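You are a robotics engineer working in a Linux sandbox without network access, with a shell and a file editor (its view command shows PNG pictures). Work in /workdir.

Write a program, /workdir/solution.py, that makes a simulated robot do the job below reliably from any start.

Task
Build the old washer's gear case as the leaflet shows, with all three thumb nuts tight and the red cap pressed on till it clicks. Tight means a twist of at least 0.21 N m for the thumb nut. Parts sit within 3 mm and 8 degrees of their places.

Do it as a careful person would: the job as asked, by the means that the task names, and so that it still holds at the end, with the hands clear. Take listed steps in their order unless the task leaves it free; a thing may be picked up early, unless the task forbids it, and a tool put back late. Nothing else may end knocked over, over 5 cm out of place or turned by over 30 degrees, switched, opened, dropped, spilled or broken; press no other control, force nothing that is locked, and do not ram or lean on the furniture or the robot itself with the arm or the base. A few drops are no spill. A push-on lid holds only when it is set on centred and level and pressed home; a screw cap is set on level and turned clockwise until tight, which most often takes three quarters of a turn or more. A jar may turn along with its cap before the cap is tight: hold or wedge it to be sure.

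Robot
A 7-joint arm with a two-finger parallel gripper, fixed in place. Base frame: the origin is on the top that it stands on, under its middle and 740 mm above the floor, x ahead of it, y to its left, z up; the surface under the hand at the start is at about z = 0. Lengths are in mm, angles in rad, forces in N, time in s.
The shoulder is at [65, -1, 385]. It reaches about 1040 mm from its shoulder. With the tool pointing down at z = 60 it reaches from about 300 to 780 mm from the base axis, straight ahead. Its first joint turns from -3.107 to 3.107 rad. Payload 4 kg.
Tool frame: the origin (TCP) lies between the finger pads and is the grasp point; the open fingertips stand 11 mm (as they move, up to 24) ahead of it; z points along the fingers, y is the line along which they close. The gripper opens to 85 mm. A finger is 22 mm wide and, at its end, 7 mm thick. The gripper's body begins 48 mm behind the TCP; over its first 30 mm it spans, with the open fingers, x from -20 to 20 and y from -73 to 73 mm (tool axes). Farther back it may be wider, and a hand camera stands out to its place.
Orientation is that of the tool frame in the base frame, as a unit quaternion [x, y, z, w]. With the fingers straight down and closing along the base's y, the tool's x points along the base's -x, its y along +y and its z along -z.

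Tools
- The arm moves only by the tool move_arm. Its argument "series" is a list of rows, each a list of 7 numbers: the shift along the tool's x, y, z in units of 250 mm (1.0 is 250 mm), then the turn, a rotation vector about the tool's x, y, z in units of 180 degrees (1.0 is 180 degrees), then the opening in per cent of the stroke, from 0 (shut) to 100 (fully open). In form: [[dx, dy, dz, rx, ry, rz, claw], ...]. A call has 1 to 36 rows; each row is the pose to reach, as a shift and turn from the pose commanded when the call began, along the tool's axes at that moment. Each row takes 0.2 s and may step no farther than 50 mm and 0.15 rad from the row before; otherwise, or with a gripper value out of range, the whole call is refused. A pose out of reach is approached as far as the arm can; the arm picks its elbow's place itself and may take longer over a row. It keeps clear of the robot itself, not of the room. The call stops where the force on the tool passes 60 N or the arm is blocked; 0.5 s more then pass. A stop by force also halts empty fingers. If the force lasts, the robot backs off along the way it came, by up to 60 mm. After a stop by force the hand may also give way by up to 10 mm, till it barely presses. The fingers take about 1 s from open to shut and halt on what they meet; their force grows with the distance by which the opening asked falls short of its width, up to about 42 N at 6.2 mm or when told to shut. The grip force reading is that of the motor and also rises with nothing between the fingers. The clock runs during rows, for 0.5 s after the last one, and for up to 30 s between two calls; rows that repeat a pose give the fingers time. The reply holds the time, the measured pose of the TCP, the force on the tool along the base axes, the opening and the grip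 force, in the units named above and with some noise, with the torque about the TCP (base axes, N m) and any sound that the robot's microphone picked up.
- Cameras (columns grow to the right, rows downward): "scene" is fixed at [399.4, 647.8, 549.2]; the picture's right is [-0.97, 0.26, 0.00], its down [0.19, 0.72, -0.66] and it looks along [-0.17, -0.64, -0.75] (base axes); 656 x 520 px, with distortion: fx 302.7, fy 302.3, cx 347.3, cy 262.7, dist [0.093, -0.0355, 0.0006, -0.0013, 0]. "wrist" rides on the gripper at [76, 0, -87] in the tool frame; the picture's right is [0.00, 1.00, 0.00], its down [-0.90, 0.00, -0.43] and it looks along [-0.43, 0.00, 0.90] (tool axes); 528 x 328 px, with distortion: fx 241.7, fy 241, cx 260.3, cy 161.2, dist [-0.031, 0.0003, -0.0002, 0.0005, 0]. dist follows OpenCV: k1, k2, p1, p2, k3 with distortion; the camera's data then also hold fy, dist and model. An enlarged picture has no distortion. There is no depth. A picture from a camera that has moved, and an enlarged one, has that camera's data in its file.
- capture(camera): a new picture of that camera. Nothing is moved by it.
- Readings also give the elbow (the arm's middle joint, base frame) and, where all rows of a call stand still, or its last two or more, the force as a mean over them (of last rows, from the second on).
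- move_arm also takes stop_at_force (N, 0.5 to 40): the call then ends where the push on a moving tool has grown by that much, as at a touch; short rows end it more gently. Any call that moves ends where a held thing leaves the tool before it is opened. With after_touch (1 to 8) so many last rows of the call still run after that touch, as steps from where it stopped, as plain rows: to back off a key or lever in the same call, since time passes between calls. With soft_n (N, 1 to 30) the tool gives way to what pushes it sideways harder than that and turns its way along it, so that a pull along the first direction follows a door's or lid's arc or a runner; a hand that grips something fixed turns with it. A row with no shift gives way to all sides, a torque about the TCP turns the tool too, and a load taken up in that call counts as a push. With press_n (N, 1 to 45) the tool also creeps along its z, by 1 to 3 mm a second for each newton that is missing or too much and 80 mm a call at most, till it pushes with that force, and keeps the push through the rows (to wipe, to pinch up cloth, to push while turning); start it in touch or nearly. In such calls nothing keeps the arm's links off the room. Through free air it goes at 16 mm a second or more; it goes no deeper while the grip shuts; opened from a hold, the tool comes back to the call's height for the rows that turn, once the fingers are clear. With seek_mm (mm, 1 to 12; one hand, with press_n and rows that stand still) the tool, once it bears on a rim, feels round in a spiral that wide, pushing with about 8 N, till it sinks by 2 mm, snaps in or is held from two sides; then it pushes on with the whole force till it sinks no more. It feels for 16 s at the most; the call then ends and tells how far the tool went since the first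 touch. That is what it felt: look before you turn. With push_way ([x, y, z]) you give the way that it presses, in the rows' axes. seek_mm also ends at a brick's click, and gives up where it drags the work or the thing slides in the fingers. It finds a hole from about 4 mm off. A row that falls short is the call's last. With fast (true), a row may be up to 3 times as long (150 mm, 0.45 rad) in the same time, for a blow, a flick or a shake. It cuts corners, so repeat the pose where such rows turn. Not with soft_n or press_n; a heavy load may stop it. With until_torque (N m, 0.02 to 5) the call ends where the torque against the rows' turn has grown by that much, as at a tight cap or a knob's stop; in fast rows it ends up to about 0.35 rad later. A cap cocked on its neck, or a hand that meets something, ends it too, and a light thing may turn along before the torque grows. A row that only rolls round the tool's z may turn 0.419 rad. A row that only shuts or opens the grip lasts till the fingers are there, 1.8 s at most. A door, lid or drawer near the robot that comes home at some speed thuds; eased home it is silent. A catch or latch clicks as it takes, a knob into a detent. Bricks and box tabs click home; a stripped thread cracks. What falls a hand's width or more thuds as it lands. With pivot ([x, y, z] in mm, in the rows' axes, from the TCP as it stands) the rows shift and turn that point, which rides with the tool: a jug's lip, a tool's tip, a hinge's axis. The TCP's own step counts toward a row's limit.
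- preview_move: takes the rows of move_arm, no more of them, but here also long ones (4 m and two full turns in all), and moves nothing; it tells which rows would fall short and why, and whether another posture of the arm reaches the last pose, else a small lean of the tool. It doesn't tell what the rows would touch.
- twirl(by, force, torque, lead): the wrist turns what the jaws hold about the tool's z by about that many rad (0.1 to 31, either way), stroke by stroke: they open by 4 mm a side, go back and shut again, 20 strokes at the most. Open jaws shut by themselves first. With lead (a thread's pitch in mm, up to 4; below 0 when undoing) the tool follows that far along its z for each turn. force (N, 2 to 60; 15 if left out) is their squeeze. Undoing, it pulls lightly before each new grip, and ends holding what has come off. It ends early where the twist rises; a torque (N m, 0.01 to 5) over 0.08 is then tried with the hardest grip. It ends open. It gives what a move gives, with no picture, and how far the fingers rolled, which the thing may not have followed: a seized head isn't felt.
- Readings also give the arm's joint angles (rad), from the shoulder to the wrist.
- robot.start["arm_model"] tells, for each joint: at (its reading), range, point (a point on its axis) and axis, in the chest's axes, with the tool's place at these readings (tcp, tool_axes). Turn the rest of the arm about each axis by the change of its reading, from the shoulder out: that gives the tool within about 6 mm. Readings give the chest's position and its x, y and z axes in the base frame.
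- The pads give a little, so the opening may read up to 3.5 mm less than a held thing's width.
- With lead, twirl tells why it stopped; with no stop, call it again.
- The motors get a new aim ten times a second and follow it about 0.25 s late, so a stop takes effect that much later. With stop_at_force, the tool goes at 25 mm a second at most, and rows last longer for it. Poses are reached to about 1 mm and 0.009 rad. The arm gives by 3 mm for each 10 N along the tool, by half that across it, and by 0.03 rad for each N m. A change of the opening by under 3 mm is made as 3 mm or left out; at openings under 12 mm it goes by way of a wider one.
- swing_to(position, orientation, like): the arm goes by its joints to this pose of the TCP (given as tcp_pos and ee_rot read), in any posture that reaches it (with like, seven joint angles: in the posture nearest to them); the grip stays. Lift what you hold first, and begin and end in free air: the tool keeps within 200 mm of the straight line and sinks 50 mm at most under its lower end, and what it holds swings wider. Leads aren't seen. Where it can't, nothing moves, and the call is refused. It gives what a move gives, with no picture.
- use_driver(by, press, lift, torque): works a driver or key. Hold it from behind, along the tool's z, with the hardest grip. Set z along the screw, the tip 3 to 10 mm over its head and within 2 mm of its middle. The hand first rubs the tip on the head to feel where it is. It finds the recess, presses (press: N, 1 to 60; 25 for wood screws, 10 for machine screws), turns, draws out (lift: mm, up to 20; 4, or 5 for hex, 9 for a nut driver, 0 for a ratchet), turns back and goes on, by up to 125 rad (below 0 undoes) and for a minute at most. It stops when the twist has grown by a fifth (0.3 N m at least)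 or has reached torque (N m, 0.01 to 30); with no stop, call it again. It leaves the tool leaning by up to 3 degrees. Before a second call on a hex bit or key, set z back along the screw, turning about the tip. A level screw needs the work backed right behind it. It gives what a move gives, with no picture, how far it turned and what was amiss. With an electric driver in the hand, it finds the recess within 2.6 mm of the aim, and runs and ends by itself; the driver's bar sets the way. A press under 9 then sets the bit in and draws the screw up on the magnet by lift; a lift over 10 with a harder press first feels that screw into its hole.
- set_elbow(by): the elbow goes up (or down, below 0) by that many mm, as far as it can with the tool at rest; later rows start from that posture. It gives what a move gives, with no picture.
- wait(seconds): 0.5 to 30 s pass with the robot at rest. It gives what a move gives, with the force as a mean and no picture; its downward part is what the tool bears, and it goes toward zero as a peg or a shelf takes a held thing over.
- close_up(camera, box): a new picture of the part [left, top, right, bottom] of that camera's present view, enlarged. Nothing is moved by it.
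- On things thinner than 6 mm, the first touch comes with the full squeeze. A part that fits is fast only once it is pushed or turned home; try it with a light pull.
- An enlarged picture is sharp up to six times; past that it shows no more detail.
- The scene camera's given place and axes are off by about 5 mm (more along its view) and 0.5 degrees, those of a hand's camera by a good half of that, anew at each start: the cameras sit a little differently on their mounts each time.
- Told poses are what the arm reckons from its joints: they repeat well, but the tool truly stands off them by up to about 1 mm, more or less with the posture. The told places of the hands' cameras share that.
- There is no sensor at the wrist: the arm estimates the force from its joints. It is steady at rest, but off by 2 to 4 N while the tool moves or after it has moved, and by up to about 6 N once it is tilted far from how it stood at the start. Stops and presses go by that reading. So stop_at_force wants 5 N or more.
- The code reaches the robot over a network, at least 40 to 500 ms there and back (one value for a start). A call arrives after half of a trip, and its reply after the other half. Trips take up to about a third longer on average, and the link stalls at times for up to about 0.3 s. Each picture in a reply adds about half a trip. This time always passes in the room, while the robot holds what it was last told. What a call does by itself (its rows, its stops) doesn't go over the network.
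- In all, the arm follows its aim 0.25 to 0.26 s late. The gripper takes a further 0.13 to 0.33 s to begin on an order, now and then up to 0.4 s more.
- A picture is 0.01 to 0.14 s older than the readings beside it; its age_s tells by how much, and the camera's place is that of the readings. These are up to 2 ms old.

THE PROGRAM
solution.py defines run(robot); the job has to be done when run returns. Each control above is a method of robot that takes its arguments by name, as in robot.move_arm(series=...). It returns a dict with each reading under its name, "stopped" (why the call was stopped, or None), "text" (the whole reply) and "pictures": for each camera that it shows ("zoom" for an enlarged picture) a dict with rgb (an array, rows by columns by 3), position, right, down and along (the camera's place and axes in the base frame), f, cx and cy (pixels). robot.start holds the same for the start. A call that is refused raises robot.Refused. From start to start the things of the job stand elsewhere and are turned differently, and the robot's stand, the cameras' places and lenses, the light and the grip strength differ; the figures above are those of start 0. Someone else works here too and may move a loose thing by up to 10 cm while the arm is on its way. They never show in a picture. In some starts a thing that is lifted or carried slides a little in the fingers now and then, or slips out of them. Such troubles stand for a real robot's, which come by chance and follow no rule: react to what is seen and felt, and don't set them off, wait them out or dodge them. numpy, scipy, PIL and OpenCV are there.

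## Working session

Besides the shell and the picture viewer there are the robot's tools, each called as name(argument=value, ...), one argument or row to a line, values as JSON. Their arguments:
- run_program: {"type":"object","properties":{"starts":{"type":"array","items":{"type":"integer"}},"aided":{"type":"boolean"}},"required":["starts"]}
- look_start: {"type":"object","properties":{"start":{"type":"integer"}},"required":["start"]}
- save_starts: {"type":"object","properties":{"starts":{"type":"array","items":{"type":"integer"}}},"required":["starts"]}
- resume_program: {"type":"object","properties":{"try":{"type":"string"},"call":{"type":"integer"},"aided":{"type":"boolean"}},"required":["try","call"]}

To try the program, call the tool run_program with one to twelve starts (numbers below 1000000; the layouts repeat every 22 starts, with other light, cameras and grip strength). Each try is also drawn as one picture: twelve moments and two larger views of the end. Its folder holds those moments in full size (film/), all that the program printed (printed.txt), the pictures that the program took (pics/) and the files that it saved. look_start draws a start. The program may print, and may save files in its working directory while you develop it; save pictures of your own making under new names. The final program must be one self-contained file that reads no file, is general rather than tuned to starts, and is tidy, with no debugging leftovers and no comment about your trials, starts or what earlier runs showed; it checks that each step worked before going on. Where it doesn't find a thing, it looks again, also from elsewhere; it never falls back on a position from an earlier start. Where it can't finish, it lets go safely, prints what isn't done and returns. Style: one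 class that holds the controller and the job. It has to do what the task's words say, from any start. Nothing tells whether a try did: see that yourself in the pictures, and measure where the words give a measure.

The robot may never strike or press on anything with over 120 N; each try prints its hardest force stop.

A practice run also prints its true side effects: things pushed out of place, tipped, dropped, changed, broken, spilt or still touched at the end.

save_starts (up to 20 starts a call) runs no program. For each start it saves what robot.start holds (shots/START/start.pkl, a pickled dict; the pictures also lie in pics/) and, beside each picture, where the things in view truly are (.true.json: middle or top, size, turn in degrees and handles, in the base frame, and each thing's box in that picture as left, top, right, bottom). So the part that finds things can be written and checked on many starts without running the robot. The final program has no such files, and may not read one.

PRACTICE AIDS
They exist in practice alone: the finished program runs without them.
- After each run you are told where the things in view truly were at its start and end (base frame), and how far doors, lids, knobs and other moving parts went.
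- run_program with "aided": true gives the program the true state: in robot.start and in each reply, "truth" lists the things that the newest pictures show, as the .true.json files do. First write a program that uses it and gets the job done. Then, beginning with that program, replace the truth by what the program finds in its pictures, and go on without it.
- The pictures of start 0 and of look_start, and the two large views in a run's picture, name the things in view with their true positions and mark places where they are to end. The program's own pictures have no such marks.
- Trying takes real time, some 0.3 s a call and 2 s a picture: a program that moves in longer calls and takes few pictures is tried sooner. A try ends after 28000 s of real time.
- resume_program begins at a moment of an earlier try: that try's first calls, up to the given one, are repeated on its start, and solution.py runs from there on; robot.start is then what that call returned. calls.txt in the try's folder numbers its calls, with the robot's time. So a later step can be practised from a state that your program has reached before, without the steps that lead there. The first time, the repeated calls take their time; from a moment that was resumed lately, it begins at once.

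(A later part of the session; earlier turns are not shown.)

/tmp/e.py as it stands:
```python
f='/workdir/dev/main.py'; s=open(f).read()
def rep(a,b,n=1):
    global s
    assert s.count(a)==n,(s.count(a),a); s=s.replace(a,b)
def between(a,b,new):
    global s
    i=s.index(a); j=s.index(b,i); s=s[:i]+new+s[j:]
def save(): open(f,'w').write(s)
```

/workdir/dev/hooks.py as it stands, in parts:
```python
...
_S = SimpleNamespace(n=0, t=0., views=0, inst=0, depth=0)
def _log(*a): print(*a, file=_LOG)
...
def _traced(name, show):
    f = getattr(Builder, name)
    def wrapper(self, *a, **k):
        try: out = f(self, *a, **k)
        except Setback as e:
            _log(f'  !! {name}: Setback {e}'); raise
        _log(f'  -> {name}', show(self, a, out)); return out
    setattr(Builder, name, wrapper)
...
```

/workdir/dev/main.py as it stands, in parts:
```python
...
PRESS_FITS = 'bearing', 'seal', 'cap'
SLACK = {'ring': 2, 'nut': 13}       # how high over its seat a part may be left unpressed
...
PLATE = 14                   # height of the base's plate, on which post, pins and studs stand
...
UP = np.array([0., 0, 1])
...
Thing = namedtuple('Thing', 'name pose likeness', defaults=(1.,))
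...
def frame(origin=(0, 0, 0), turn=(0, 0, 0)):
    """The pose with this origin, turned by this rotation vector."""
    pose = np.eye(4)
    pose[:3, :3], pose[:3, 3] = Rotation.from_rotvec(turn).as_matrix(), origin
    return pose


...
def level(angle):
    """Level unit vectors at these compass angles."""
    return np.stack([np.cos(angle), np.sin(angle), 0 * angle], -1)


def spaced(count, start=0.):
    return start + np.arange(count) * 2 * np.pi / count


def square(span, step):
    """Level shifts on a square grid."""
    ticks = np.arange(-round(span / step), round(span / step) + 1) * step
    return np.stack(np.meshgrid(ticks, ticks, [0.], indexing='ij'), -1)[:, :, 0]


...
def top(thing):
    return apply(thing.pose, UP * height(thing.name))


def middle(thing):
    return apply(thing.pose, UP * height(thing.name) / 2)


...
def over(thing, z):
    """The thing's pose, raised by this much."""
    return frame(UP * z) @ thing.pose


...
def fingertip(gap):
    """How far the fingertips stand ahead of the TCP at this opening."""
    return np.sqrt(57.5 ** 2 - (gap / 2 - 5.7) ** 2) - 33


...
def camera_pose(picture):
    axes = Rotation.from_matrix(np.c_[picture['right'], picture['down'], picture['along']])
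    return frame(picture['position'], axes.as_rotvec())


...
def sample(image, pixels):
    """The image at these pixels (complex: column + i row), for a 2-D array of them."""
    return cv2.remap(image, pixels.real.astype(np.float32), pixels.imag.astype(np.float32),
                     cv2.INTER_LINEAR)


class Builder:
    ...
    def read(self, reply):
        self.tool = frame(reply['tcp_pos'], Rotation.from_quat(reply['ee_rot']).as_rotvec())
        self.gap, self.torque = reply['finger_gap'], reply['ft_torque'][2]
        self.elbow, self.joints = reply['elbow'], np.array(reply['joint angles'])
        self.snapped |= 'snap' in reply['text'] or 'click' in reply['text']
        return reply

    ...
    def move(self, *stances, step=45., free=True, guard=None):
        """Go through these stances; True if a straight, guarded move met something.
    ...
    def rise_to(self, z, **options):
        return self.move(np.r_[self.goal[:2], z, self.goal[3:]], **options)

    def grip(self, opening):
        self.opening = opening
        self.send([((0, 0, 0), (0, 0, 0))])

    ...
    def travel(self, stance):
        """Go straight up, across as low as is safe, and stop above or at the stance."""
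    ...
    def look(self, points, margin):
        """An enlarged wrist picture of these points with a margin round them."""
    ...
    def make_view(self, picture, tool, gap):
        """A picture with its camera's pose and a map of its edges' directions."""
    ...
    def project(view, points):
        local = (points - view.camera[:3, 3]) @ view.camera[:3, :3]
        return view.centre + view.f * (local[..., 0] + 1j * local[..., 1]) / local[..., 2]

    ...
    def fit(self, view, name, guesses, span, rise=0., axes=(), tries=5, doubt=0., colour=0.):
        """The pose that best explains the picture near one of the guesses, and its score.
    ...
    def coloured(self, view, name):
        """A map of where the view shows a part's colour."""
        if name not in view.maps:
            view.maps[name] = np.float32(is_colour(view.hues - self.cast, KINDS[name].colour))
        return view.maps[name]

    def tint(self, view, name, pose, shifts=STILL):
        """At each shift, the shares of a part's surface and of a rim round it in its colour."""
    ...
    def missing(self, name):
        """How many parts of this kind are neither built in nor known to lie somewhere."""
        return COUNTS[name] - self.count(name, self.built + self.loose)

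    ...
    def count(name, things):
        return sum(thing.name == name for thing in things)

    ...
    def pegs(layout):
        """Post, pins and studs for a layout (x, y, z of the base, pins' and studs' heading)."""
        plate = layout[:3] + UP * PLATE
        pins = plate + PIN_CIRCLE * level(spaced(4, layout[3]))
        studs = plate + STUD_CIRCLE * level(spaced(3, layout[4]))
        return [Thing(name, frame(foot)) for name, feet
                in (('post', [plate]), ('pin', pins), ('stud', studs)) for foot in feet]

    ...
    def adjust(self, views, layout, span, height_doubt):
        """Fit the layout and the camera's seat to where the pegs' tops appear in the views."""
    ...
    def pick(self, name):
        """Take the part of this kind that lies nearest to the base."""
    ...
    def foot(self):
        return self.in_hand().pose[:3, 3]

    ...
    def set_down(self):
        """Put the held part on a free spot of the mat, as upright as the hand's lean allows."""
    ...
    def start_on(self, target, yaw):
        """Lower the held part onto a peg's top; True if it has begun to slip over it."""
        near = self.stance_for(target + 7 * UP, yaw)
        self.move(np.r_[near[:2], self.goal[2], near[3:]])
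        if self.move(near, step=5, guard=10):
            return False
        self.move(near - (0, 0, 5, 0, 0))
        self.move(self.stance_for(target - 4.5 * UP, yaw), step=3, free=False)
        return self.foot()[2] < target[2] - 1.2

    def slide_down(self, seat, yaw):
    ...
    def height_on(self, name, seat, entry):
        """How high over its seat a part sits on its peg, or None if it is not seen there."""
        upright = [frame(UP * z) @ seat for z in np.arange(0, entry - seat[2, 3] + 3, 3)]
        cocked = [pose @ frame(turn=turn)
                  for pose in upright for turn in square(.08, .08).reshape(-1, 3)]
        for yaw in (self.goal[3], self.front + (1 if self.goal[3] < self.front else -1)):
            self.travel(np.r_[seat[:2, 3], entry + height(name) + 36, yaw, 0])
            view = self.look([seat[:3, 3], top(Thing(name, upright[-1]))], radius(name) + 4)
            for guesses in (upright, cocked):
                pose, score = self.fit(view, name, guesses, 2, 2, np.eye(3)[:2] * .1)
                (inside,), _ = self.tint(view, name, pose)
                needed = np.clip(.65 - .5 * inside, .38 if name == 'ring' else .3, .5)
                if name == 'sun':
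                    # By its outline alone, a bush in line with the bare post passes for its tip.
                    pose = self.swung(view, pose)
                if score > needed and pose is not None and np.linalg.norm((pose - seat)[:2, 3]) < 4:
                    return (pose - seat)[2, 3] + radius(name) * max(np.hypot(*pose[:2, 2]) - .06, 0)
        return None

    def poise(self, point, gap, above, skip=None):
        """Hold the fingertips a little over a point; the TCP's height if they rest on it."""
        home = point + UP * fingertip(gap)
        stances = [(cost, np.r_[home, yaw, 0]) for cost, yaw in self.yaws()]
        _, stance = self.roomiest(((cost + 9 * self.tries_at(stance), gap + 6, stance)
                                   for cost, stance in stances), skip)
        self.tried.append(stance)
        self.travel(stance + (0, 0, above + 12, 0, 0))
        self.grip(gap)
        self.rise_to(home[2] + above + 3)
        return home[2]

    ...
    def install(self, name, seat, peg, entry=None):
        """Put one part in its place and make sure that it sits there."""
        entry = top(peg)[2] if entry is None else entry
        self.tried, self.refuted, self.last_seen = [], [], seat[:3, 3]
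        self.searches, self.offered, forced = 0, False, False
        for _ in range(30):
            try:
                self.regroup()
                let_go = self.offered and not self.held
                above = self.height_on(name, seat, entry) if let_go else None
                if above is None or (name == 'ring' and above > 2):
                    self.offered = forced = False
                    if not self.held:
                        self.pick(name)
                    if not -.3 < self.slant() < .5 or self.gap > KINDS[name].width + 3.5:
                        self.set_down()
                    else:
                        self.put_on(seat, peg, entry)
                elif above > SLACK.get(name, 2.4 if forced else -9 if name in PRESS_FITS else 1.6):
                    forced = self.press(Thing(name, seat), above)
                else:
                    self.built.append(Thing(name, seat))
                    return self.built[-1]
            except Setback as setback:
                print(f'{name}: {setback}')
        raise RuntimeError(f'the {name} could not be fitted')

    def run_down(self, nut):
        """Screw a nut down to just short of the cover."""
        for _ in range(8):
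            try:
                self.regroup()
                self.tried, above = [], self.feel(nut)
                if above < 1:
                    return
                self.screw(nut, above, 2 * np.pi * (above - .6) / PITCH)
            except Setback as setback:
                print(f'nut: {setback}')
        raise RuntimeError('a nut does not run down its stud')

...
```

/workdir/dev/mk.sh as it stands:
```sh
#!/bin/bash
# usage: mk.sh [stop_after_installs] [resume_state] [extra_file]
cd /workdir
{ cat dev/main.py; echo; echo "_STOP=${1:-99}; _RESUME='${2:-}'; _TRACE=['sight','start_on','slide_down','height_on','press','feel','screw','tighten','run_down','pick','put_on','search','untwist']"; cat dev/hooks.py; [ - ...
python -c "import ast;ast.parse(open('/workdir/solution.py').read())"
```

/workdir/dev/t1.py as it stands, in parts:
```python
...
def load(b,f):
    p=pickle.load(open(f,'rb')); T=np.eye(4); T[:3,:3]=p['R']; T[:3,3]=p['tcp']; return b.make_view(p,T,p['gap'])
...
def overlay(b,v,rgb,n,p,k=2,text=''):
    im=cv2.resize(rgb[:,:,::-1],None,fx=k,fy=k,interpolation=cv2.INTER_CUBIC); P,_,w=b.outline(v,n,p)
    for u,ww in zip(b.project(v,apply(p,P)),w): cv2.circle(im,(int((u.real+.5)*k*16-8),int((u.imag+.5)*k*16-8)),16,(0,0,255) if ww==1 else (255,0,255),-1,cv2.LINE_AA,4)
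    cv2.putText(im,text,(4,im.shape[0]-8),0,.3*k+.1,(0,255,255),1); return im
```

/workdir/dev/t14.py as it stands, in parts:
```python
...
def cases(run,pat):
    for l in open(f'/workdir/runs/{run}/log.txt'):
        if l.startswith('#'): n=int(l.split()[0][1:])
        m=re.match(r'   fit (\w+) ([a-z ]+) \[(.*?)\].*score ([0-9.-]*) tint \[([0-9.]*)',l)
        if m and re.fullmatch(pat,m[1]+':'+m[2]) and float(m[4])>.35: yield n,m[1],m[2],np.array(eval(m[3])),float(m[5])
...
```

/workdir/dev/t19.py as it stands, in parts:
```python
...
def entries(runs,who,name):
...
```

View /tmp/a.png

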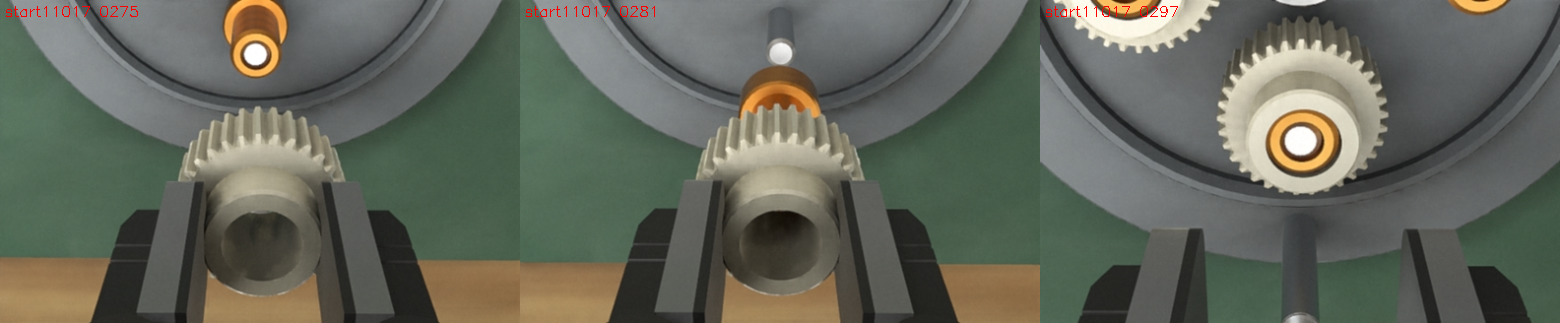

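```bash
cd /workdir; export OMP_NUM_THREADS=1 OPENBLAS_NUM_THREADS=1; for d in runs/02[5-9]_* runs/033_*; do awk -v d=$d '/^== install/{nm=$4} /slide_down<put_on  p=/{w[nm]++} /-> slide_down False/{c[nm]++} /-> slide_down True/{t[nm]++} END{for(k in t) print k, t[k], c[k]+0, w[k]+0}' $d/log.txt; done | awk '{a[$1]+=$2;b[$1]+=$3;c[$1]+=$4} END{for(k in a) print k,"true",a[k],"false",b[k],"wriggles",c[k]}'
for n in ring cover nut seal pulley cap planet bush bearing; do echo -n "$n: "; cat runs/02[5-9]_*/log.txt runs/033_*/log.txt | grep -A1 "fit height_on $n" | grep -B1 -E '\-> height_on -?[0-9]' | grep fit | sed -E 's/.*score ([0-9.]+) tint \[([0-9.]+).*/\1(\2)/' | sort -n | head -14 | tr '\n' ' '; echo; done; echo rejected ring:;  cat runs/02[3-9]_*/log.txt runs/033_*/log.txt | grep -B9 'height_on None' | grep 'fit height_on ring' | sed -E 's/.*score ([0-9.]+) tint \[([0-9.]+).*/\1(\2)/' | sort -nr | head -20 | tr '\n' ' '; sed -n 1,25p dev/t19.py
```

```text
bush true 224 false 0 wriggles 0
ring true 41 false 1 wriggles 0
pulley true 30 false 0 wriggles 0
sun true 52 false 0 wriggles 0
planet true 174 false 46 wriggles 252
cover true 37 false 1 wriggles 0
ring: 0.31(0.99) 0.31(1.0) 0.45(0.98) 0.54(1.0) 0.55(1.0) 0.56(1.0) 0.57(1.0) 0.58(0.98) 0.58(0.99) 0.59(0.99) 0.59(1.0) 0.59(1.0) 0.59(1.0) 0.60(1.0) 
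cover: 0.48(1.0) 0.51(1.0) 0.52(0.99) 0.53(0.99) 0.56(1.0) 0.56(1.0) 0.58(1.0) 0.58(1.0) 0.58(1.0) 0.58(1.0) 0.58(1.0) 0.58(1.0) 0.59(1.0) 0.59(1.0) 
nut: 0.43(0.89) 0.43(0.94) 0.45(0.97) 0.47(0.86) 0.47(0.86) 0.48(0.89) 0.48(0.91) 0.48(0.99) 0.50(0.95) 0.50(0.97) 0.51(0.92) 0.52(0.73) 0.52(0.77) 0.52(0.89) 
seal: 0.51(0.78) 0.53(0.78) 0.53(0.96) 0.54(0.78) 0.56(0.83) 0.56(0.93) 0.57(0.81) 0.58(0.77) 0.59(0.74) 0.59(0.76) 0.59(0.96) 0.60(0.76) 0.60(0.76) 0.60(0.78) 
pulley: 0.61(1.0) 0.61(1.0) 0.61(1.0) 0.63(1.0) 0.66(1.0) 0.66(1.0) 0.66(1.0) 0.67(1.0) 0.67(1.0) 0.68(1.0) 0.68(1.0) 0.68(1.0) 0.69(1.0) 0.69(1.0) 
cap: 0.45(0.94) 0.51(0.96) 0.62(0.94) 0.67(0.97) 0.69(0.97) 0.71(0.97) 0.72(0.98) 0.73(0.97) 0.73(0.98) 0.74(0.97) 0.74(0.97) 0.74(0.98) 0.75(0.95) 0.75(0.95) 
planet: 0.30(0.85) 0.30(0.94) 0.30(0.98) 0.31(0.81) 0.32(0.93) 0.33(0.78) 0.34(0.74) 0.38(0.63) 0.38(0.76) 0.38(0.9) 0.39(0.83) 0.39(0.87) 0.39(0.87) 0.40(0.73) 
bush: 0.62(0.65) 0.62(0.7) 0.63(0.72) 0.63(0.85) 0.64(0.68) 0.65(0.66) 0.65(0.68) 0.65(0.69) 0.66(0.6) 0.66(0.64) 0.66(0.81) 0.66(0.86) 0.67(0.01) 0.67(0.61) 
bearing: 0.34(0.74) 0.35(0.76) 0.41(0.95) 0.41(0.98) 0.42(0.97) 0.42(0.98) 0.42(0.98) 0.44(0.72) 0.44(0.96) 0.45(0.55) 0.45(0.63) 0.45(0.86) 0.45(0.94) 0.45(0.95) 
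rejected ring:
0.29(1.0) 0.28(1.0) 0.28(0.93) 0.27(1.0) 0.26(0.99) 0.26(0.99) 0.26(0.84) 0.25(1.0) 0.25(1.0) 0.25(0.95) 0.25(0.94) 0.24(0.95) 0.23(1.0) 0.23(0.96) 0.22(1.0) 0.22(0.99) 0.22(0.95) 0.22(0.91) 0.22(0.78) 0.21(0.99) import sys; sys.path.insert(0,'/workdir/dev')
from t6 import *
np.set_printoptions(precision=2,suppress=True,linewidth=220)
def entries(runs,who,name):
    for d in sorted(sum([glob.glob(f'/workdir/runs/{r}_start*') for r in runs],[])):
        run=d.split('/')[-1]; last=None
        try: L=open(d+'/log.txt').read().split('\n')
        except: continue
        for l in L:
            if l.startswith('#'): n=int(l.split()[0][1:])
            m=re.match(r'   fit (\w+) ([a-z ]+) \[(.*?)\] axis \[(.*?)\].*score ([0-9.-]*).*d=\[(.*)\]',l)
            if m and m[1]==who and m[2]==name and n!=last:
                last=n; yield run,n,np.array(eval(m[3])),np.array(eval(m[4])),float(m[5]),np.array(eval(m[6]))
if __name__=='__main__':
  for name,z in (('sun',16),('sun',15),('planet',16)):
    rs=np.arange(13,17.6,.2); acc=[]; seen=set()
    for run,n,pos,ax,sc,d in entries(['025','027'],'recognise',name):
        if run in seen: continue
        seen.add(run)
        b,v,p=lv(run,n); pose=frame(pos); ray=top(Thing(name,pose))-v.camera[:3,3]; pose=frame(ray*(8-pos[2])/ray[2])@pose
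        row=[]
        for r in rs:
            a=spaced(120); P=r*level(a)+UP*z; ok=b.in_sight(v,name,pose,P+UP*1.2)
            o=P[ok],level(a+np.pi/2)[ok],np.ones(ok.sum())
            row.append(b.match(v,pose,o,square(1.2,.15).reshape(-1,3),1).max())
```

```bash
cd /workdir; export OMP_NUM_THREADS=1 OPENBLAS_NUM_THREADS=1; for d in runs/02[5-9]_* runs/033_*; do awk -v d=$d '/^== install/{nm=$4} /-> slide_down False/{if(nm=="planet")f=1} /-> sight/{if(f)printf "LIFT(%s) ",substr(d,6); f=0} /-> height_on/{if(f)printf "%.0f ",$3; f=0}' $d/log.txt; done; echo; sed -n 1,30p dev/t6.py
cat > dev/t29.py <<'EOF'
# load pictures of a clean run, with the camera seat measured again
import sys,json,os; sys.path.insert(0,'/workdir/dev')
from t25 import *
from PIL import Image
def pic(run,n,kind='zoom'):
    p=json.load(open(f'/workdir/runs/{run}/pics/{n:03d}_{kind}.json')); p['rgb']=np.array(Image.open(f'/workdir/runs/{run}/pics/{n:03d}_{kind}.png').convert('RGB')); return p
EYE=pickle.load(open('/workdir/runs/033_start11017/state08.pk','rb'))[2]['eye']
def cv(b,run,n,gap):
    p=pic(run,n); v=b.make_view(p,camera_pose(p)@np.linalg.inv(EYE),gap); v.rgb=p['rgb']; return v
def calib(run):
    ns=sorted(int(os.path.basename(f).split('_')[0]) for f in glob.glob(f'/workdir/runs/{run}/pics/*zoom.png'))
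    b=Builder.__new__(Builder); b.mount=np.eye(4); b.cast=np.zeros(3)
    views=[cv(b,run,n,85) for n in ns[3:7]]
    lay=np.array([350.5,345.5,8,0,np.radians(30)])
    lay=b.adjust(views,b.adjust(views,b.adjust(views,lay,8,.05),6,.05),2,.05)
    grey=b.project(views[2],lay[:3]+UP*PLATE+47*level(spaced(40))); b.cast[:2]=np.median(sample(views[2].hues,grey[None])[0,:,:2],axis=0)
    b.floor=8; b.built=[Thing('base',frame(lay[:3],UP*lay[4]))]+b.pegs(lay); b.loose=[]
    return b
if __name__=='__main__':
    run='036_start13204'; b=calib(run); seat=over(b.built[0],PLATE); ims=[]
    for n,gap in ((337,16),(373,85)):
        v=cv(b,run,n,gap); up=[frame(UP*z)@seat for z in np.arange(0,29,3)]
        for g in (up,[p@frame(turn=t) for p in up for t in square(.08,.08).reshape(-1,3)],up[:1]):
            pose,sc=b.fit(v,'ring',g,2,2,np.eye(3)[:2]*.1); print(n,(pose-seat)[:3,3],pose[:2,2],sc,b.tint(v,'ring',pose))
            ims.append(overlay(b,v,v.rgb,'ring',pose,1))
    cv2.imwrite('/tmp/a.png',np.vstack([np.hstack(ims[:3]),np.hstack(ims[3:])]))
EOF
python dev/t29.py
```

```text
2 3 2 15 19 3 19 4 3 3 2 19 18 2 19 17 19 21 2 18 17 3 21 12 18 20 24 1 15 3 18 21 20 19 19 4 3 3 21 18 2 20 -0 3 8 3 
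import sys,re,time,pickle,glob; sys.path.insert(0,'/workdir/dev')
from main import *
from t1 import overlay
_C={}
def cast_of(run):
    if run not in _C:
        _C[run]=np.zeros(3)
        for l in open(f'/workdir/runs/{run}/log.txt'):
            if l.startswith('#'): n=int(l.split()[0][1:])
            m=re.match(r'   fit measure_base base \[(.*?)\]',l)
            if m:
                b,v,p=lv(run,n-2); g=b.project(v,np.array(eval(m[1]))+UP*PLATE+47*level(spaced(40))); _C[run]=np.r_[np.median(sample(v.hues,g[None])[0,:,:2],0),0]; break
    return _C[run]
def lv(run,n):
    p=pickle.load(open(f'/workdir/runs/{run}/v{n:04d}.pkl','rb')); b=Builder.__new__(Builder); b.mount=p['mount']; b.cast=cast_of(run)
    T=np.eye(4); T[:3,:3]=p['R']; T[:3,3]=p['tcp']; return b,b.make_view(p,T,p['gap']),p
if __name__=='__main__':
  np.set_printoptions(precision=2,suppress=True)
  for run in sys.argv[3:]:
    for l in open(f'/workdir/runs/{run}/log.txt'):
        if l.startswith('#'): n=int(l.split()[0][1:])
        m=re.match(r'   fit (\w+) ([a-z ]+) \[(.*?)\].*score ([0-9.-]*).*d=\[(.*)\]',l)
        if not m or m.group(1)!=sys.argv[1] or m.group(2) not in sys.argv[2].split(','): continue
        name=m.group(2); pos=np.array(eval(m.group(3))); d=np.array(eval(m.group(5)))
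        b,v,p=lv(run,n); t0=time.time()
        if m.group(1)=='pick': g=frame(pos-d); pose,sc=b.fit(v,name,[g],11,rise=10)
        else:
            g=v.tool@p['held'][1]; pose,sc=b.fit(v,name,[g],6,rise=6,axes=[.1*v.tool[:3,1]]+[.1*v.tool[:3,0]]*(name=='ring'),doubt=.02)
        print(run[4:],n,name,'old',m.group(4),d,'new %.2f'%sc,(pose-g)[:3,3],pose[:2,2],'%.1fs'%(time.time()-t0))
337 [-1.18  2.1   2.  ] [0.01 0.  ] 0.38400179246458915 (array([0.99]), array([0.53]))
337 [-1.18  2.12  2.01] [0.01 0.  ] 0.38394165014776743 (array([0.99]), array([0.53]))
337 [-1.18  2.1   2.  ] [0.01 0.  ] 0.38400179246458915 (array([0.99]), array([0.53]))
373 [0.12 1.11 0.03] [0. 0.] 0.4213579200391021 (array([0.99]), array([0.47]))
373 [0.12 1.11 0.03] [0. 0.] 0.4213228498217765 (array([0.99]), array([0.47]))
373 [0.12 1.11 0.03] [0. 0.] 0.4213579200391021 (array([0.99]), array([0.47]))
```

```bash
cd /workdir; export OMP_NUM_THREADS=1 OPENBLAS_NUM_THREADS=1; cat > /tmp/t.py <<'EOF'
import sys; sys.path.insert(0,'/workdir/dev')
from t29 import *
run='036_start13204'; b=calib(run); seat=over(b.built[0],PLATE); ims=[]
for n,gap in ((337,16),(373,85)):
    v=cv(b,run,n,gap); ray=top(Thing('ring',seat))-v.camera[:3,3]; ray/=ray[2]
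    for z in np.arange(-2,5.1,1):
        pose,sc=b.fit(v,'ring',[frame(ray*z)@seat],2.5); print(n,z,(pose-seat)[:3,3],round(sc,2))
    pose,sc=b.fit(v,'ring',[seat],2,2,np.eye(3)[:2]*.1)
    br=(255*(v.rgb/255.)**.55).astype(np.uint8)
    ims.append(cv2.resize(overlay(b,v,br,'ring',pose,2),(900,559)))
cv2.imwrite('/tmp/a.png',np.hstack(ims))
EOF
python /tmp/t.py; for d in runs/02[3-9]_* runs/033_*; do awk '/^== install/{nm=$4} /-> height_on/{if(nm=="ring")printf "%s ",substr($3,1,5)}' $d/log.txt; done
```

```text
337 -2.0 [ 0.03 -0.08 -2.  ] 0.22
337 -1.0 [-0.04  0.73 -1.  ] 0.29
337 0.0 [-0.04  1.04  0.  ] 0.37
337 1.0 [-0.06  1.19  1.  ] 0.38
337 2.0 [-1.    2.16  2.  ] 0.38
337 3.0 [-1.05  2.57  3.  ] 0.34
337 4.0 [-0.58  3.03  4.  ] 0.28
337 5.0 [-1.28  3.96  5.  ] 0.27
373 -2.0 [-0.16 -0.53 -2.  ] 0.21
373 -1.0 [ 0.28  0.99 -1.  ] 0.31
373 0.0 [0.23 1.15 0.  ] 0.42
373 1.0 [0.13 1.41 1.  ] 0.4
373 2.0 [0.23 2.79 2.  ] 0.37
373 3.0 [0.35 3.77 3.  ] 0.29
373 4.0 [-0.59  4.29  4.  ] 0.26
373 5.0 [-1.01  4.82  5.  ] 0.25
0.179 0.730 0.106 0.271 0.506 0.440 0.180 0.305 0.330 0.629 0.651 0.415 0.103 0.496 0.905 0.434 0.528 0.372 0.810 0.289 None 0.188 None -0.23 -1.46 0.275 None 0.742 0.884 0.554 None 0.704 None 0.287 None 0.671 None 0.079 None 0.168 0.441 0.642 0.747 0.621 -0.18 0.447 0.742 0.299 0.811 0.624 0.581 0.209 None None None 0.148 0.263 0.383 0.360 0.534 0.215 0.265 -0.06 
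```

View /tmp/a.png

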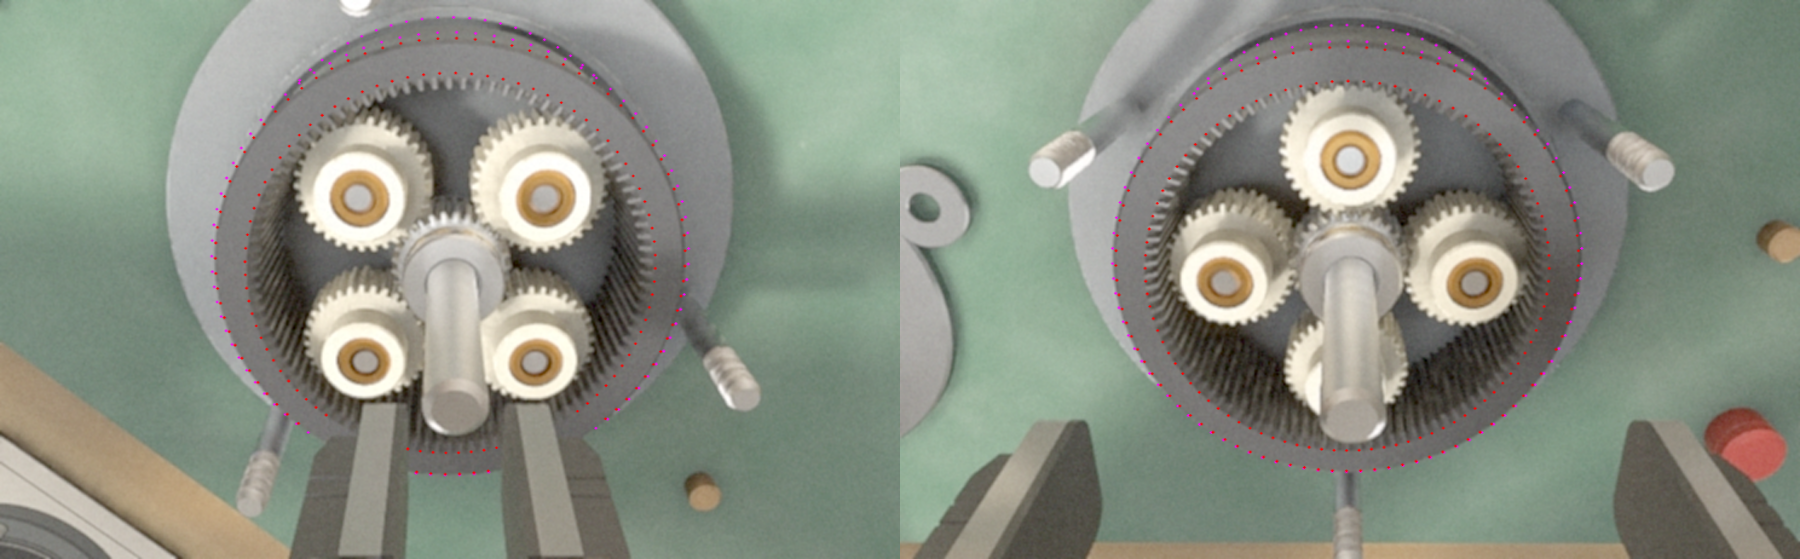

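```bash
cd /workdir; export OMP_NUM_THREADS=1 OPENBLAS_NUM_THREADS=1; cat > dev/t30.py <<'EOF'
import sys; sys.path.insert(0,'/workdir/dev')
from t29 import *
def measure(b,v,tip):
    ring=tip+5.6*level(spaced(24))
    px=b.project(v,ring+square(1.5,.5).reshape(-1,1,3))
    share=sample(b.coloured(v,'bush'),px).mean(1).max()
    h=sample(v.hues,px)-b.cast
    return share,np.percentile(h[...,0]-h[...,1],25,axis=1).max()
for name,r in (('planet',10),('bush',0)):
    R=[]
    for run,n,pos,ax,sc,d in entries(['025','027','028','029','033'],'height_on',name):
        if abs(d[2])>2.4 or sc<.4: continue
        b,v,p=lv(run,n); R.append((*measure(b,v,pos-d+UP*(36-r)),run,n))
    print(name,len(R)); print([(round(float(a),2),round(float(c),2),e[4:],f) for a,c,e,f in sorted(R)[:10]]); print(sorted(round(float(r[1]),2) for r in R)[:20])
b=calib('036_start21')
for n in (294,330,340,372,529,212,271):
    v=cv(b,'036_start21',n,28); print(n,measure(b,v,top(b.built[4])+UP))
R=[]
for run,n,pos,ax,sc,d in entries(['025','027','028'],'sight','pin tip'):
    if pos[2]<60: b,v,p=lv(run,n); R.append(measure(b,v,pos+UP*7))
print(len(R),np.max(R,0))
EOF
python dev/t30.py
```

```text
planet 225
[(1.0, 0.74, 'start11002', 279), (1.0, 0.75, 'start11002', 262), (1.0, 0.78, 'start8815', 236), (1.0, 0.8, 'start8815', 190), (1.0, 0.81, 'start11002', 309), (1.0, 0.82, 'start6612', 163), (1.0, 0.82, 'start8815', 169), (1.0, 0.83, 'start11017', 314), (1.0, 0.87, 'start11017', 255), (1.0, 0.88, 'start6614', 163)]
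[0.74, 0.75, 0.78, 0.8, 0.81, 0.82, 0.82, 0.83, 0.87, 0.88, 0.88, 0.88, 0.89, 0.89, 0.92, 0.92, 0.95, 0.95, 0.96, 0.96]
bush 224
[(1.0, 0.63, 'start8815', 104), (1.0, 0.69, 'start11002', 116), (1.0, 0.79, 'start8815', 146), (1.0, 0.79, 'start11002', 90), (1.0, 0.81, 'start11002', 198), (1.0, 0.82, 'start11017', 87), (1.0, 0.86, 'start11002', 181), (1.0, 0.87, 'start11017', 134), (1.0, 0.87, 'start6608', 84), (1.0, 0.88, 'start6614', 102)]
[0.63, 0.69, 0.79, 0.79, 0.81, 0.82, 0.86, 0.87, 0.87, 0.88, 0.89, 0.89, 0.89, 0.89, 0.9, 0.91, 0.95, 0.95, 0.95, 0.96]
294 (np.float32(0.065592445), np.float64(0.2347037149593234))
330 (np.float32(0.0), np.float64(0.19157311227172613))
340 (np.float32(0.0013020834), np.float64(0.18470389395952225))
372 (np.float32(0.041666668), np.float64(0.18799456767737865))
529 (np.float32(0.0), np.float64(0.16408788412809372))
212 (np.float32(0.75), np.float64(0.6737900506705046))
271 (np.float32(0.75), np.float64(0.7457328420132399))
132 [0.12 0.09]
```

```bash
cd /workdir; python - <<'EOF'
exec(open('/tmp/e.py').read())
rep('''        """Lower the held part onto a peg's top; True if it has begun to slip over it."""
''','''        """Lower the held part onto a peg's top; True if it may have begun to slip over it."""
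''')
rep('''        return self.foot()[2] < target[2] - 1.2
''','''        return self.foot()[2] < target[2] - 1.2 or self.held.name == 'planet'
''')
rep('''        for yaw in (self.goal[3], self.front + (1 if self.goal[3] < self.front else -1)):
''','''        aside = self.front + (1 if self.goal[3] < self.front else -1)
        for yaw, ring_needs in ((self.goal[3], .45), (aside, .35)):
''')
rep(".38 if name == 'ring' else .3, .5)","ring_needs if name == 'ring' else .3, .5)")
rep('''    def poise(self, point''','''    def is_on_pin(self, bush):
        """Whether a bush's brass rim shows all round the top of its pin."""
        self.travel(np.r_[top(bush) + 62 * UP, self.front, 0])
        view = self.look(top(bush), 25)
        rims = top(bush) + 5.6 * level(spaced(24)) + square(2, .5).reshape(-1, 1, 3)
        return sample(self.coloured(view, 'bush'), self.project(view, rims)).mean(1).max() > .9

    def poise(self, point''')
rep('''                if above is None or (name == 'ring' and above > 2):
                    self.offered = forced = False
''','''                slack = SLACK.get(name, 2.4 if forced else -9 if name in PRESS_FITS else 1.6)
                proud = above is not None and above > slack
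                if name == 'planet' and not (self.held or proud or self.is_on_pin(peg)):
                    self.refit(peg)
                elif above is None or (name == 'ring' and proud):
                    self.offered = forced = False
''')
rep('''                elif above > SLACK.get(name, 2.4 if forced else -9 if name in PRESS_FITS else 1.6):
''','''                elif proud:
''')
rep('''    def run_down(self, nut):''','''    def refit(self, bush):
        """Put back a bush that a planet has drawn off its pin; that planet goes aside first."""
        self.built = [thing for thing in self.built if thing.pose is not bush.pose]
        if self.missing('planet'):
            self.pick('planet')
            self.set_down()
        if self.is_on_pin(bush):
            self.built.append(bush)
        else:
            print('bush: it has come off its pin')
            self.install('bush', bush.pose, Thing('pin', bush.pose))
        self.offered = False

    def run_down(self, nut):''')
save()
EOF
cat > dev/x_bush.py <<'EOF'
# takes a fitted bush off its pin behind the program's back, just before the planet is fetched
_pickb = Builder.pick
_S.cases = {6: (0, -16, 30), 8: (60, 110, 2), 10: (-12, 14, 35)}
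def _pickc(self, name):
    if name == 'planet' and _S.inst in _S.cases and not self.held:
        dx, dy, dz = _S.cases.pop(_S.inst)
        k = self.count('planet', self.built); pin = self.built[2 + k]
        st = np.r_[top(pin) + UP * (1 - 18 + fingertip(14)), self.front + (np.pi / 2 if k % 2 == 0 else 0), 0]
        self.opening = 22; self.travel(st); self.move(st, step=5, guard=10); self.grip(0)
        self.rise_to(st[2] + 70); self.move(st + (dx, dy, 70, 0, 0))
        self.rise_to(st[2] + dz - 14 * (dy > 90), step=5, guard=8); self.grip(24); self.rise_to(st[2] + 90)
        _log('  XX bush taken off', k, dx, dy, dz)
    return _pickb(self, name)
Builder.pick = _pickc
_traced('is_on_pin', lambda s, a, o: o); _traced('refit', lambda s, a, o: o)
_instb = Builder.install
def _instc(self, name, *a, **k):
    if name == 'sun':
        self.travel(np.r_[self.built[0].pose[:2, 3], 150, self.front + .8, 0]); self.look(middle(self.built[0]), 80)
        raise RuntimeError('dev stop')
    return _instb(self, name, *a, **k)
Builder.install = _instc
EOF
cat > dev/x_trace.py <<'EOF'
_traced('is_on_pin', lambda s, a, o: o); _traced('refit', lambda s, a, o: o)
EOF
python - <<'EOF'
s=open('/workdir/dev/x_bush.py').read()
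s+='''
_svb = Builder.survey
def _svc(self):
    if np.linalg.norm(np.subtract(self.robot.start['pictures']['scene']['position'], %s)) < 1: _S.cases = {}
    return _svb(self)
Builder.survey = _svc
''' % __import__('json').load(open('/workdir/runs/036_start21/pics/000_scene.json'))['position']
open('/workdir/dev/x_bush.py','w').write(s)
EOF
dev/mk.sh 99 '' dev/x_bush.py; awk 'length>100{print FILENAME": "FNR}' dev/main.py
```

```text
(no output)
```

run_program(
  starts=[21,13200,13201,13202,13204,13206],
)

```text
start 21: the program ran to its end; ended at 296 s after 215 calls; force stops 0; side effects: none; picture: runs/037_start21/film.png
truly, at the start (base frame, mm): thrust bearing middle [478.0, 472.0, 20.0], turned -180.0 degrees; thrust bearing middle [528.0, 472.0, 20.0], turned -180.0 degrees; flanged bush middle [485.0, 415.0, 26.0], turned -180.0 degrees; planet gear middle [215.0, 465.0, 21.0], turned -180.0 degrees; flanged bush middle [540.0, 415.0, 26.0], turned -180.0 degrees; planet gear middle [153.0, 465.0, 21.0], turned -180.0 degrees; flanged bush middle [595.0, 415.0, 26.0], turned -180.0 degrees; planet gear middle [91.0, 465.0, 21.0], turned -180.0 degrees; flanged bush middle [650.0, 415.0, 26.0], turned -180.0 degrees; planet gear middle [29.0, 465.0, 21.0], turned -180.0 degrees; sun gear shaft middle [485.0, 340.0, 51.0], turned -180.0 degrees; ring gear middle [615.0, 298.0, 27.0], turned -180.0 degrees; gear case cover middle [160.0, 303.0, 19.0], turned 180.0 degrees; shaft seal middle [25.0, 270.0, 20.0], turned -180.0 degrees; belt pulley middle [28.0, 345.0, 16.0], turned -180.0 degrees; thumb nut middle [585.0, 472.0, 16.0], turned -180.0 degrees
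truly, at the end (base frame, mm): thrust bearing middle [350.0, 345.0, 27.0], turned 135.0 degrees; thrust bearing middle [528.0, 472.0, 20.0], turned 180.0 degrees; flanged bush middle [382.0, 346.0, 40.0], turned 128.0 degrees; planet gear middle [382.0, 346.0, 45.0], turned 180.0 degrees; flanged bush middle [350.0, 377.0, 40.0], turned -179.0 degrees; planet gear middle [351.0, 377.0, 45.0], turned 180.0 degrees; flanged bush middle [318.0, 345.0, 40.0], turned -136.0 degrees; planet gear middle [318.0, 345.0, 45.0], turned -180.0 degrees; flanged bush middle [350.0, 314.0, 40.0], turned -171.0 degrees; planet gear middle [350.0, 313.0, 45.0], turned -180.0 degrees; sun gear shaft middle [485.0, 340.0, 51.0], turned 180.0 degrees; ring gear middle [615.0, 298.0, 27.0], turned 180.0 degrees; gear case cover middle [160.0, 303.0, 19.0], turned 180.0 degrees; shaft seal middle [25.0, 270.0, 20.0], turned -180.0 degrees; belt pulley middle [28.0, 345.0, 16.0], turned 180.0 degrees; thumb nut middle [585.0, 472.0, 16.0], turned 180.0 degrees
bearing: stopped in row 1: the held thing left the tool; the commanded pose is now the measured one
Not finished: dev stop. Still to be fitted: 1 bearing, 1 sun, 1 ring, 1 cover, 3 nut, 1 seal, 1 pulley, 1 cap.

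start 13200: the program ran to its end; ended at 1177 s after 493 calls; force stops 0; side effects: none; picture: runs/037_start13200/film.png
truly, at the start (base frame, mm): thrust bearing middle [478.0, 472.0, 20.0], turned -180.0 degrees; thrust bearing middle [528.0, 472.0, 20.0], turned -180.0 degrees; flanged bush middle [485.0, 415.0, 26.0], turned -180.0 degrees; planet gear middle [215.0, 465.0, 21.0], turned -180.0 degrees; flanged bush middle [540.0, 415.0, 26.0], turned -180.0 degrees; planet gear middle [153.0, 465.0, 21.0], turned -180.0 degrees; flanged bush middle [595.0, 415.0, 26.0], turned -180.0 degrees; planet gear middle [91.0, 465.0, 21.0], turned -180.0 degrees; flanged bush middle [650.0, 415.0, 26.0], turned -180.0 degrees; planet gear middle [29.0, 465.0, 21.0], turned -180.0 degrees; sun gear shaft middle [485.0, 340.0, 51.0], turned -180.0 degrees; ring gear middle [615.0, 298.0, 27.0], turned -180.0 degrees; gear case cover middle [160.0, 303.0, 19.0], turned 180.0 degrees; shaft seal middle [25.0, 270.0, 20.0], turned -180.0 degrees; belt pulley middle [28.0, 345.0, 16.0], turned -180.0 degrees; thumb nut middle [585.0, 472.0, 16.0], turned -180.0 degrees
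truly, at the end (base frame, mm): thrust bearing middle [351.0, 346.0, 27.0], turned 135.0 degrees; thrust bearing middle [528.0, 472.0, 20.0], turned -180.0 degrees; flanged bush middle [382.0, 346.0, 40.0], turned 90.0 degrees; planet gear middle [382.0, 345.0, 45.0], turned 148.0 degrees; flanged bush middle [411.0, 487.0, 26.0], turned 177.0 degrees; planet gear middle [351.0, 377.0, 35.0], turned -180.0 degrees; flanged bush middle [319.0, 346.0, 40.0], turned -135.0 degrees; planet gear middle [91.0, 465.0, 21.0], turned -180.0 degrees; flanged bush middle [351.0, 315.0, 40.0], turned -158.0 degrees; planet gear middle [29.0, 465.0, 21.0], turned -180.0 degrees; sun gear shaft middle [485.0, 340.0, 51.0], turned -180.0 degrees; ring gear middle [615.0, 298.0, 27.0], turned -180.0 degrees; gear case cover middle [160.0, 303.0, 19.0], turned -180.0 degrees; shaft seal middle [25.0, 270.0, 20.0], turned -180.0 degrees; belt pulley middle [28.0, 345.0, 16.0], turned -180.0 degrees; thumb nut middle [585.0, 472.0, 16.0], turned -180.0 degrees
bush: it has come off its pin
planet: the fingers closed on nothing
planet: it was not found
planet: it was not found
planet: it was not found
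Not finished: a planet was not found. Still to be fitted: 1 bearing, 1 bush, 3 planet, 1 sun, 1 ring, 1 cover, 3 nut, 1 seal, 1 pulley, 1 cap.

start 13201: the program ran to its end; ended at 1091 s after 496 calls; force stops 0; side effects: none; picture: runs/037_start13201/film.png
truly, at the start (base frame, mm): thrust bearing middle [478.0, 472.0, 20.0], turned -180.0 degrees; thrust bearing middle [528.0, 472.0, 20.0], turned -180.0 degrees; flanged bush middle [485.0, 415.0, 26.0], turned -180.0 degrees; planet gear middle [215.0, 465.0, 21.0], turned -180.0 degrees; flanged bush middle [540.0, 415.0, 26.0], turned -180.0 degrees; planet gear middle [153.0, 465.0, 21.0], turned -180.0 degrees; flanged bush middle [595.0, 415.0, 26.0], turned -180.0 degrees; planet gear middle [91.0, 465.0, 21.0], turned -180.0 degrees; flanged bush middle [650.0, 415.0, 26.0], turned -180.0 degrees; planet gear middle [29.0, 465.0, 21.0], turned -180.0 degrees; sun gear shaft middle [485.0, 340.0, 51.0], turned -180.0 degrees; ring gear middle [615.0, 298.0, 27.0], turned -180.0 degrees; gear case cover middle [160.0, 303.0, 19.0], turned 180.0 degrees; shaft seal middle [25.0, 270.0, 20.0], turned -180.0 degrees; belt pulley middle [28.0, 345.0, 16.0], turned -180.0 degrees; thumb nut middle [585.0, 472.0, 16.0], turned -180.0 degrees
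truly, at the end (base frame, mm): thrust bearing middle [350.0, 345.0, 27.0], turned -136.0 degrees; thrust bearing middle [528.0, 472.0, 20.0], turned -180.0 degrees; flanged bush middle [381.0, 345.0, 40.0], turned 97.0 degrees; planet gear middle [380.0, 345.0, 45.0], turned -167.0 degrees; flanged bush middle [350.0, 377.0, 40.0], turned -162.0 degrees; planet gear middle [350.0, 377.0, 45.0], turned 179.0 degrees; flanged bush middle [318.0, 346.0, 40.0], turned -149.0 degrees; planet gear middle [318.0, 346.0, 45.0], turned -175.0 degrees; flanged bush middle [349.0, 314.0, 40.0], turned -79.0 degrees; planet gear middle [348.0, 314.0, 45.0], turned -180.0 degrees; sun gear shaft middle [485.0, 340.0, 51.0], turned -180.0 degrees; ring gear middle [615.0, 298.0, 27.0], turned -180.0 degrees; gear case cover middle [160.0, 303.0, 19.0], turned -180.0 degrees; shaft seal middle [25.0, 270.0, 20.0], turned -180.0 degrees; belt pulley middle [28.0, 345.0, 16.0], turned -180.0 degrees; thumb nut middle [585.0, 472.0, 16.0], turned -180.0 degrees
bush: it has come off its pin
planet: stopped in row 2: the held thing left the tool; the commanded pose is now the measured one
planet: it was not found
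bush: it has come off its pin
bush: the fingers met something beside it
bush: the fingers met something beside it
bush: it had to be pushed to where there is more room
Not finished: dev stop. Still to be fitted: 1 bearing, 1 sun, 1 ring, 1 cover, 3 nut, 1 seal, 1 pulley, 1 cap.

start 13202: the program ran to its end; ended at 1040 s after 503 calls; force stops 0; side effects: none; picture: runs/037_start13202/film.png
truly, at the start (base frame, mm): thrust bearing middle [478.0, 472.0, 20.0], turned -180.0 degrees; thrust bearing middle [528.0, 472.0, 20.0], turned -180.0 degrees; flanged bush middle [485.0, 415.0, 26.0], turned -180.0 degrees; planet gear middle [215.0, 465.0, 21.0], turned -180.0 degrees; flanged bush middle [540.0, 415.0, 26.0], turned -180.0 degrees; planet gear middle [153.0, 465.0, 21.0], turned -180.0 degrees; flanged bush middle [595.0, 415.0, 26.0], turned -180.0 degrees; planet gear middle [91.0, 465.0, 21.0], turned -180.0 degrees; flanged bush middle [650.0, 415.0, 26.0], turned -180.0 degrees; planet gear middle [29.0, 465.0, 21.0], turned -180.0 degrees; sun gear shaft middle [485.0, 340.0, 51.0], turned -180.0 degrees; ring gear middle [615.0, 298.0, 27.0], turned -180.0 degrees; gear case cover middle [160.0, 303.0, 19.0], turned 180.0 degrees; shaft seal middle [25.0, 270.0, 20.0], turned -180.0 degrees; belt pulley middle [28.0, 345.0, 16.0], turned -180.0 degrees; thumb nut middle [585.0, 472.0, 16.0], turned -180.0 degrees
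truly, at the end (base frame, mm): thrust bearing middle [351.0, 346.0, 27.0], turned -135.0 degrees; thrust bearing middle [528.0, 472.0, 20.0], turned -180.0 degrees; flanged bush middle [351.0, 377.0, 40.0], turned 105.0 degrees; planet gear middle [351.0, 378.0, 45.0], turned 146.0 degrees; flanged bush middle [319.0, 346.0, 40.0], turned 112.0 degrees; planet gear middle [319.0, 346.0, 45.0], turned -128.0 degrees; flanged bush middle [351.0, 314.0, 40.0], turned 137.0 degrees; planet gear middle [350.0, 315.0, 45.0], turned 179.0 degrees; flanged bush middle [382.0, 346.0, 40.0], turned 150.0 degrees; planet gear middle [383.0, 346.0, 45.0], turned -180.0 degrees; sun gear shaft middle [485.0, 340.0, 51.0], turned -180.0 degrees; ring gear middle [615.0, 298.0, 27.0], turned -180.0 degrees; gear case cover middle [160.0, 303.0, 19.0], turned -180.0 degrees; shaft seal middle [25.0, 270.0, 20.0], turned -180.0 degrees; belt pulley middle [28.0, 345.0, 16.0], turned -180.0 degrees; thumb nut middle [585.0, 472.0, 16.0], turned -180.0 degrees
bush: the fingers closed on nothing
bush: it has come off its pin
bush: it has come off its pin
bush: it has come off its pin
bush: the fingers met something beside it
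Not finished: dev stop. Still to be fitted: 1 bearing, 1 sun, 1 ring, 1 cover, 3 nut, 1 seal, 1 pulley, 1 cap.

start 13204: the program ran to its end; ended at 1184 s after 470 calls; force stops 0; side effects: none; picture: runs/037_start13204/film.png
truly, at the start (base frame, mm): thrust bearing middle [478.0, 472.0, 20.0], turned -180.0 degrees; thrust bearing middle [528.0, 472.0, 20.0], turned -180.0 degrees; flanged bush middle [485.0, 415.0, 26.0], turned -180.0 degrees; planet gear middle [215.0, 465.0, 21.0], turned -180.0 degrees; flanged bush middle [540.0, 415.0, 26.0], turned -180.0 degrees; planet gear middle [153.0, 465.0, 21.0], turned -180.0 degrees; flanged bush middle [595.0, 415.0, 26.0], turned -180.0 degrees; planet gear middle [91.0, 465.0, 21.0], turned -180.0 degrees; flanged bush middle [650.0, 415.0, 26.0], turned -180.0 degrees; planet gear middle [29.0, 465.0, 21.0], turned -180.0 degrees; sun gear shaft middle [485.0, 340.0, 51.0], turned -180.0 degrees; ring gear middle [615.0, 298.0, 27.0], turned -180.0 degrees; gear case cover middle [160.0, 303.0, 19.0], turned 180.0 degrees; shaft seal middle [25.0, 270.0, 20.0], turned -180.0 degrees; belt pulley middle [28.0, 345.0, 16.0], turned -180.0 degrees; thumb nut middle [585.0, 472.0, 16.0], turned -180.0 degrees
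truly, at the end (base frame, mm): thrust bearing middle [351.0, 346.0, 27.0], turned -135.0 degrees; thrust bearing middle [528.0, 472.0, 20.0], turned -180.0 degrees; flanged bush middle [382.0, 346.0, 40.0], turned 111.0 degrees; planet gear middle [383.0, 346.0, 45.0], turned -135.0 degrees; flanged bush middle [411.0, 487.0, 26.0], turned 179.0 degrees; planet gear middle [351.0, 376.0, 35.0], turned -179.0 degrees; flanged bush middle [319.0, 346.0, 40.0], turned -135.0 degrees; planet gear middle [91.0, 465.0, 21.0], turned -180.0 degrees; flanged bush middle [350.0, 314.0, 40.0], turned 180.0 degrees; planet gear middle [29.0, 465.0, 21.0], turned -180.0 degrees; sun gear shaft middle [485.0, 340.0, 51.0], turned -180.0 degrees; ring gear middle [615.0, 298.0, 27.0], turned -180.0 degrees; gear case cover middle [160.0, 303.0, 19.0], turned -180.0 degrees; shaft seal middle [25.0, 270.0, 20.0], turned -180.0 degrees; belt pulley middle [28.0, 345.0, 16.0], turned -180.0 degrees; thumb nut middle [585.0, 472.0, 16.0], turned -180.0 degrees
bush: it has come off its pin
planet: it was not found
planet: it was not found
planet: it was not found
Not finished: a planet was not found. Still to be fitted: 1 bearing, 1 bush, 3 planet, 1 sun, 1 ring, 1 cover, 3 nut, 1 seal, 1 pulley, 1 cap.

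start 13206: the program ran to its end; ended at 364 s after 221 calls; force stops 0; side effects: none; picture: runs/037_start13206/film.png
truly, at the start (base frame, mm): thrust bearing middle [478.0, 472.0, 20.0], turned -180.0 degrees; thrust bearing middle [528.0, 472.0, 20.0], turned -180.0 degrees; flanged bush middle [485.0, 415.0, 26.0], turned -180.0 degrees; planet gear middle [215.0, 465.0, 21.0], turned -180.0 degrees; flanged bush middle [540.0, 415.0, 26.0], turned -180.0 degrees; planet gear middle [153.0, 465.0, 21.0], turned -180.0 degrees; flanged bush middle [595.0, 415.0, 26.0], turned -180.0 degrees; planet gear middle [91.0, 465.0, 21.0], turned -180.0 degrees; flanged bush middle [650.0, 415.0, 26.0], turned -180.0 degrees; planet gear middle [29.0, 465.0, 21.0], turned -180.0 degrees; sun gear shaft middle [485.0, 340.0, 51.0], turned -180.0 degrees; ring gear middle [615.0, 298.0, 27.0], turned -180.0 degrees; gear case cover middle [160.0, 303.0, 19.0], turned 180.0 degrees; shaft seal middle [25.0, 270.0, 20.0], turned -180.0 degrees; belt pulley middle [28.0, 345.0, 16.0], turned -180.0 degrees; thumb nut middle [585.0, 472.0, 16.0], turned -180.0 degrees
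truly, at the end (base frame, mm): thrust bearing middle [351.0, 346.0, 27.0], turned 128.0 degrees; thrust bearing middle [528.0, 472.0, 20.0], turned 180.0 degrees; flanged bush middle [350.0, 377.0, 40.0], turned 178.0 degrees; planet gear middle [350.0, 378.0, 45.0], turned 180.0 degrees; flanged bush middle [319.0, 346.0, 40.0], turned -146.0 degrees; planet gear middle [319.0, 346.0, 45.0], turned 179.0 degrees; flanged bush middle [351.0, 314.0, 40.0], turned -167.0 degrees; planet gear middle [350.0, 314.0, 45.0], turned -178.0 degrees; flanged bush middle [382.0, 346.0, 40.0], turned 135.0 degrees; planet gear middle [382.0, 346.0, 45.0], turned 179.0 degrees; sun gear shaft middle [485.0, 340.0, 51.0], turned 180.0 degrees; ring gear middle [615.0, 298.0, 27.0], turned 180.0 degrees; gear case cover middle [160.0, 303.0, 19.0], turned 180.0 degrees; shaft seal middle [25.0, 270.0, 20.0], turned 180.0 degrees; belt pulley middle [28.0, 345.0, 16.0], turned 180.0 degrees; thumb nut middle [585.0, 472.0, 16.0], turned 180.0 degrees
Not finished: dev stop. Still to be fitted: 1 bearing, 1 sun, 1 ring, 1 cover, 3 nut, 1 seal, 1 pulley, 1 cap.
```

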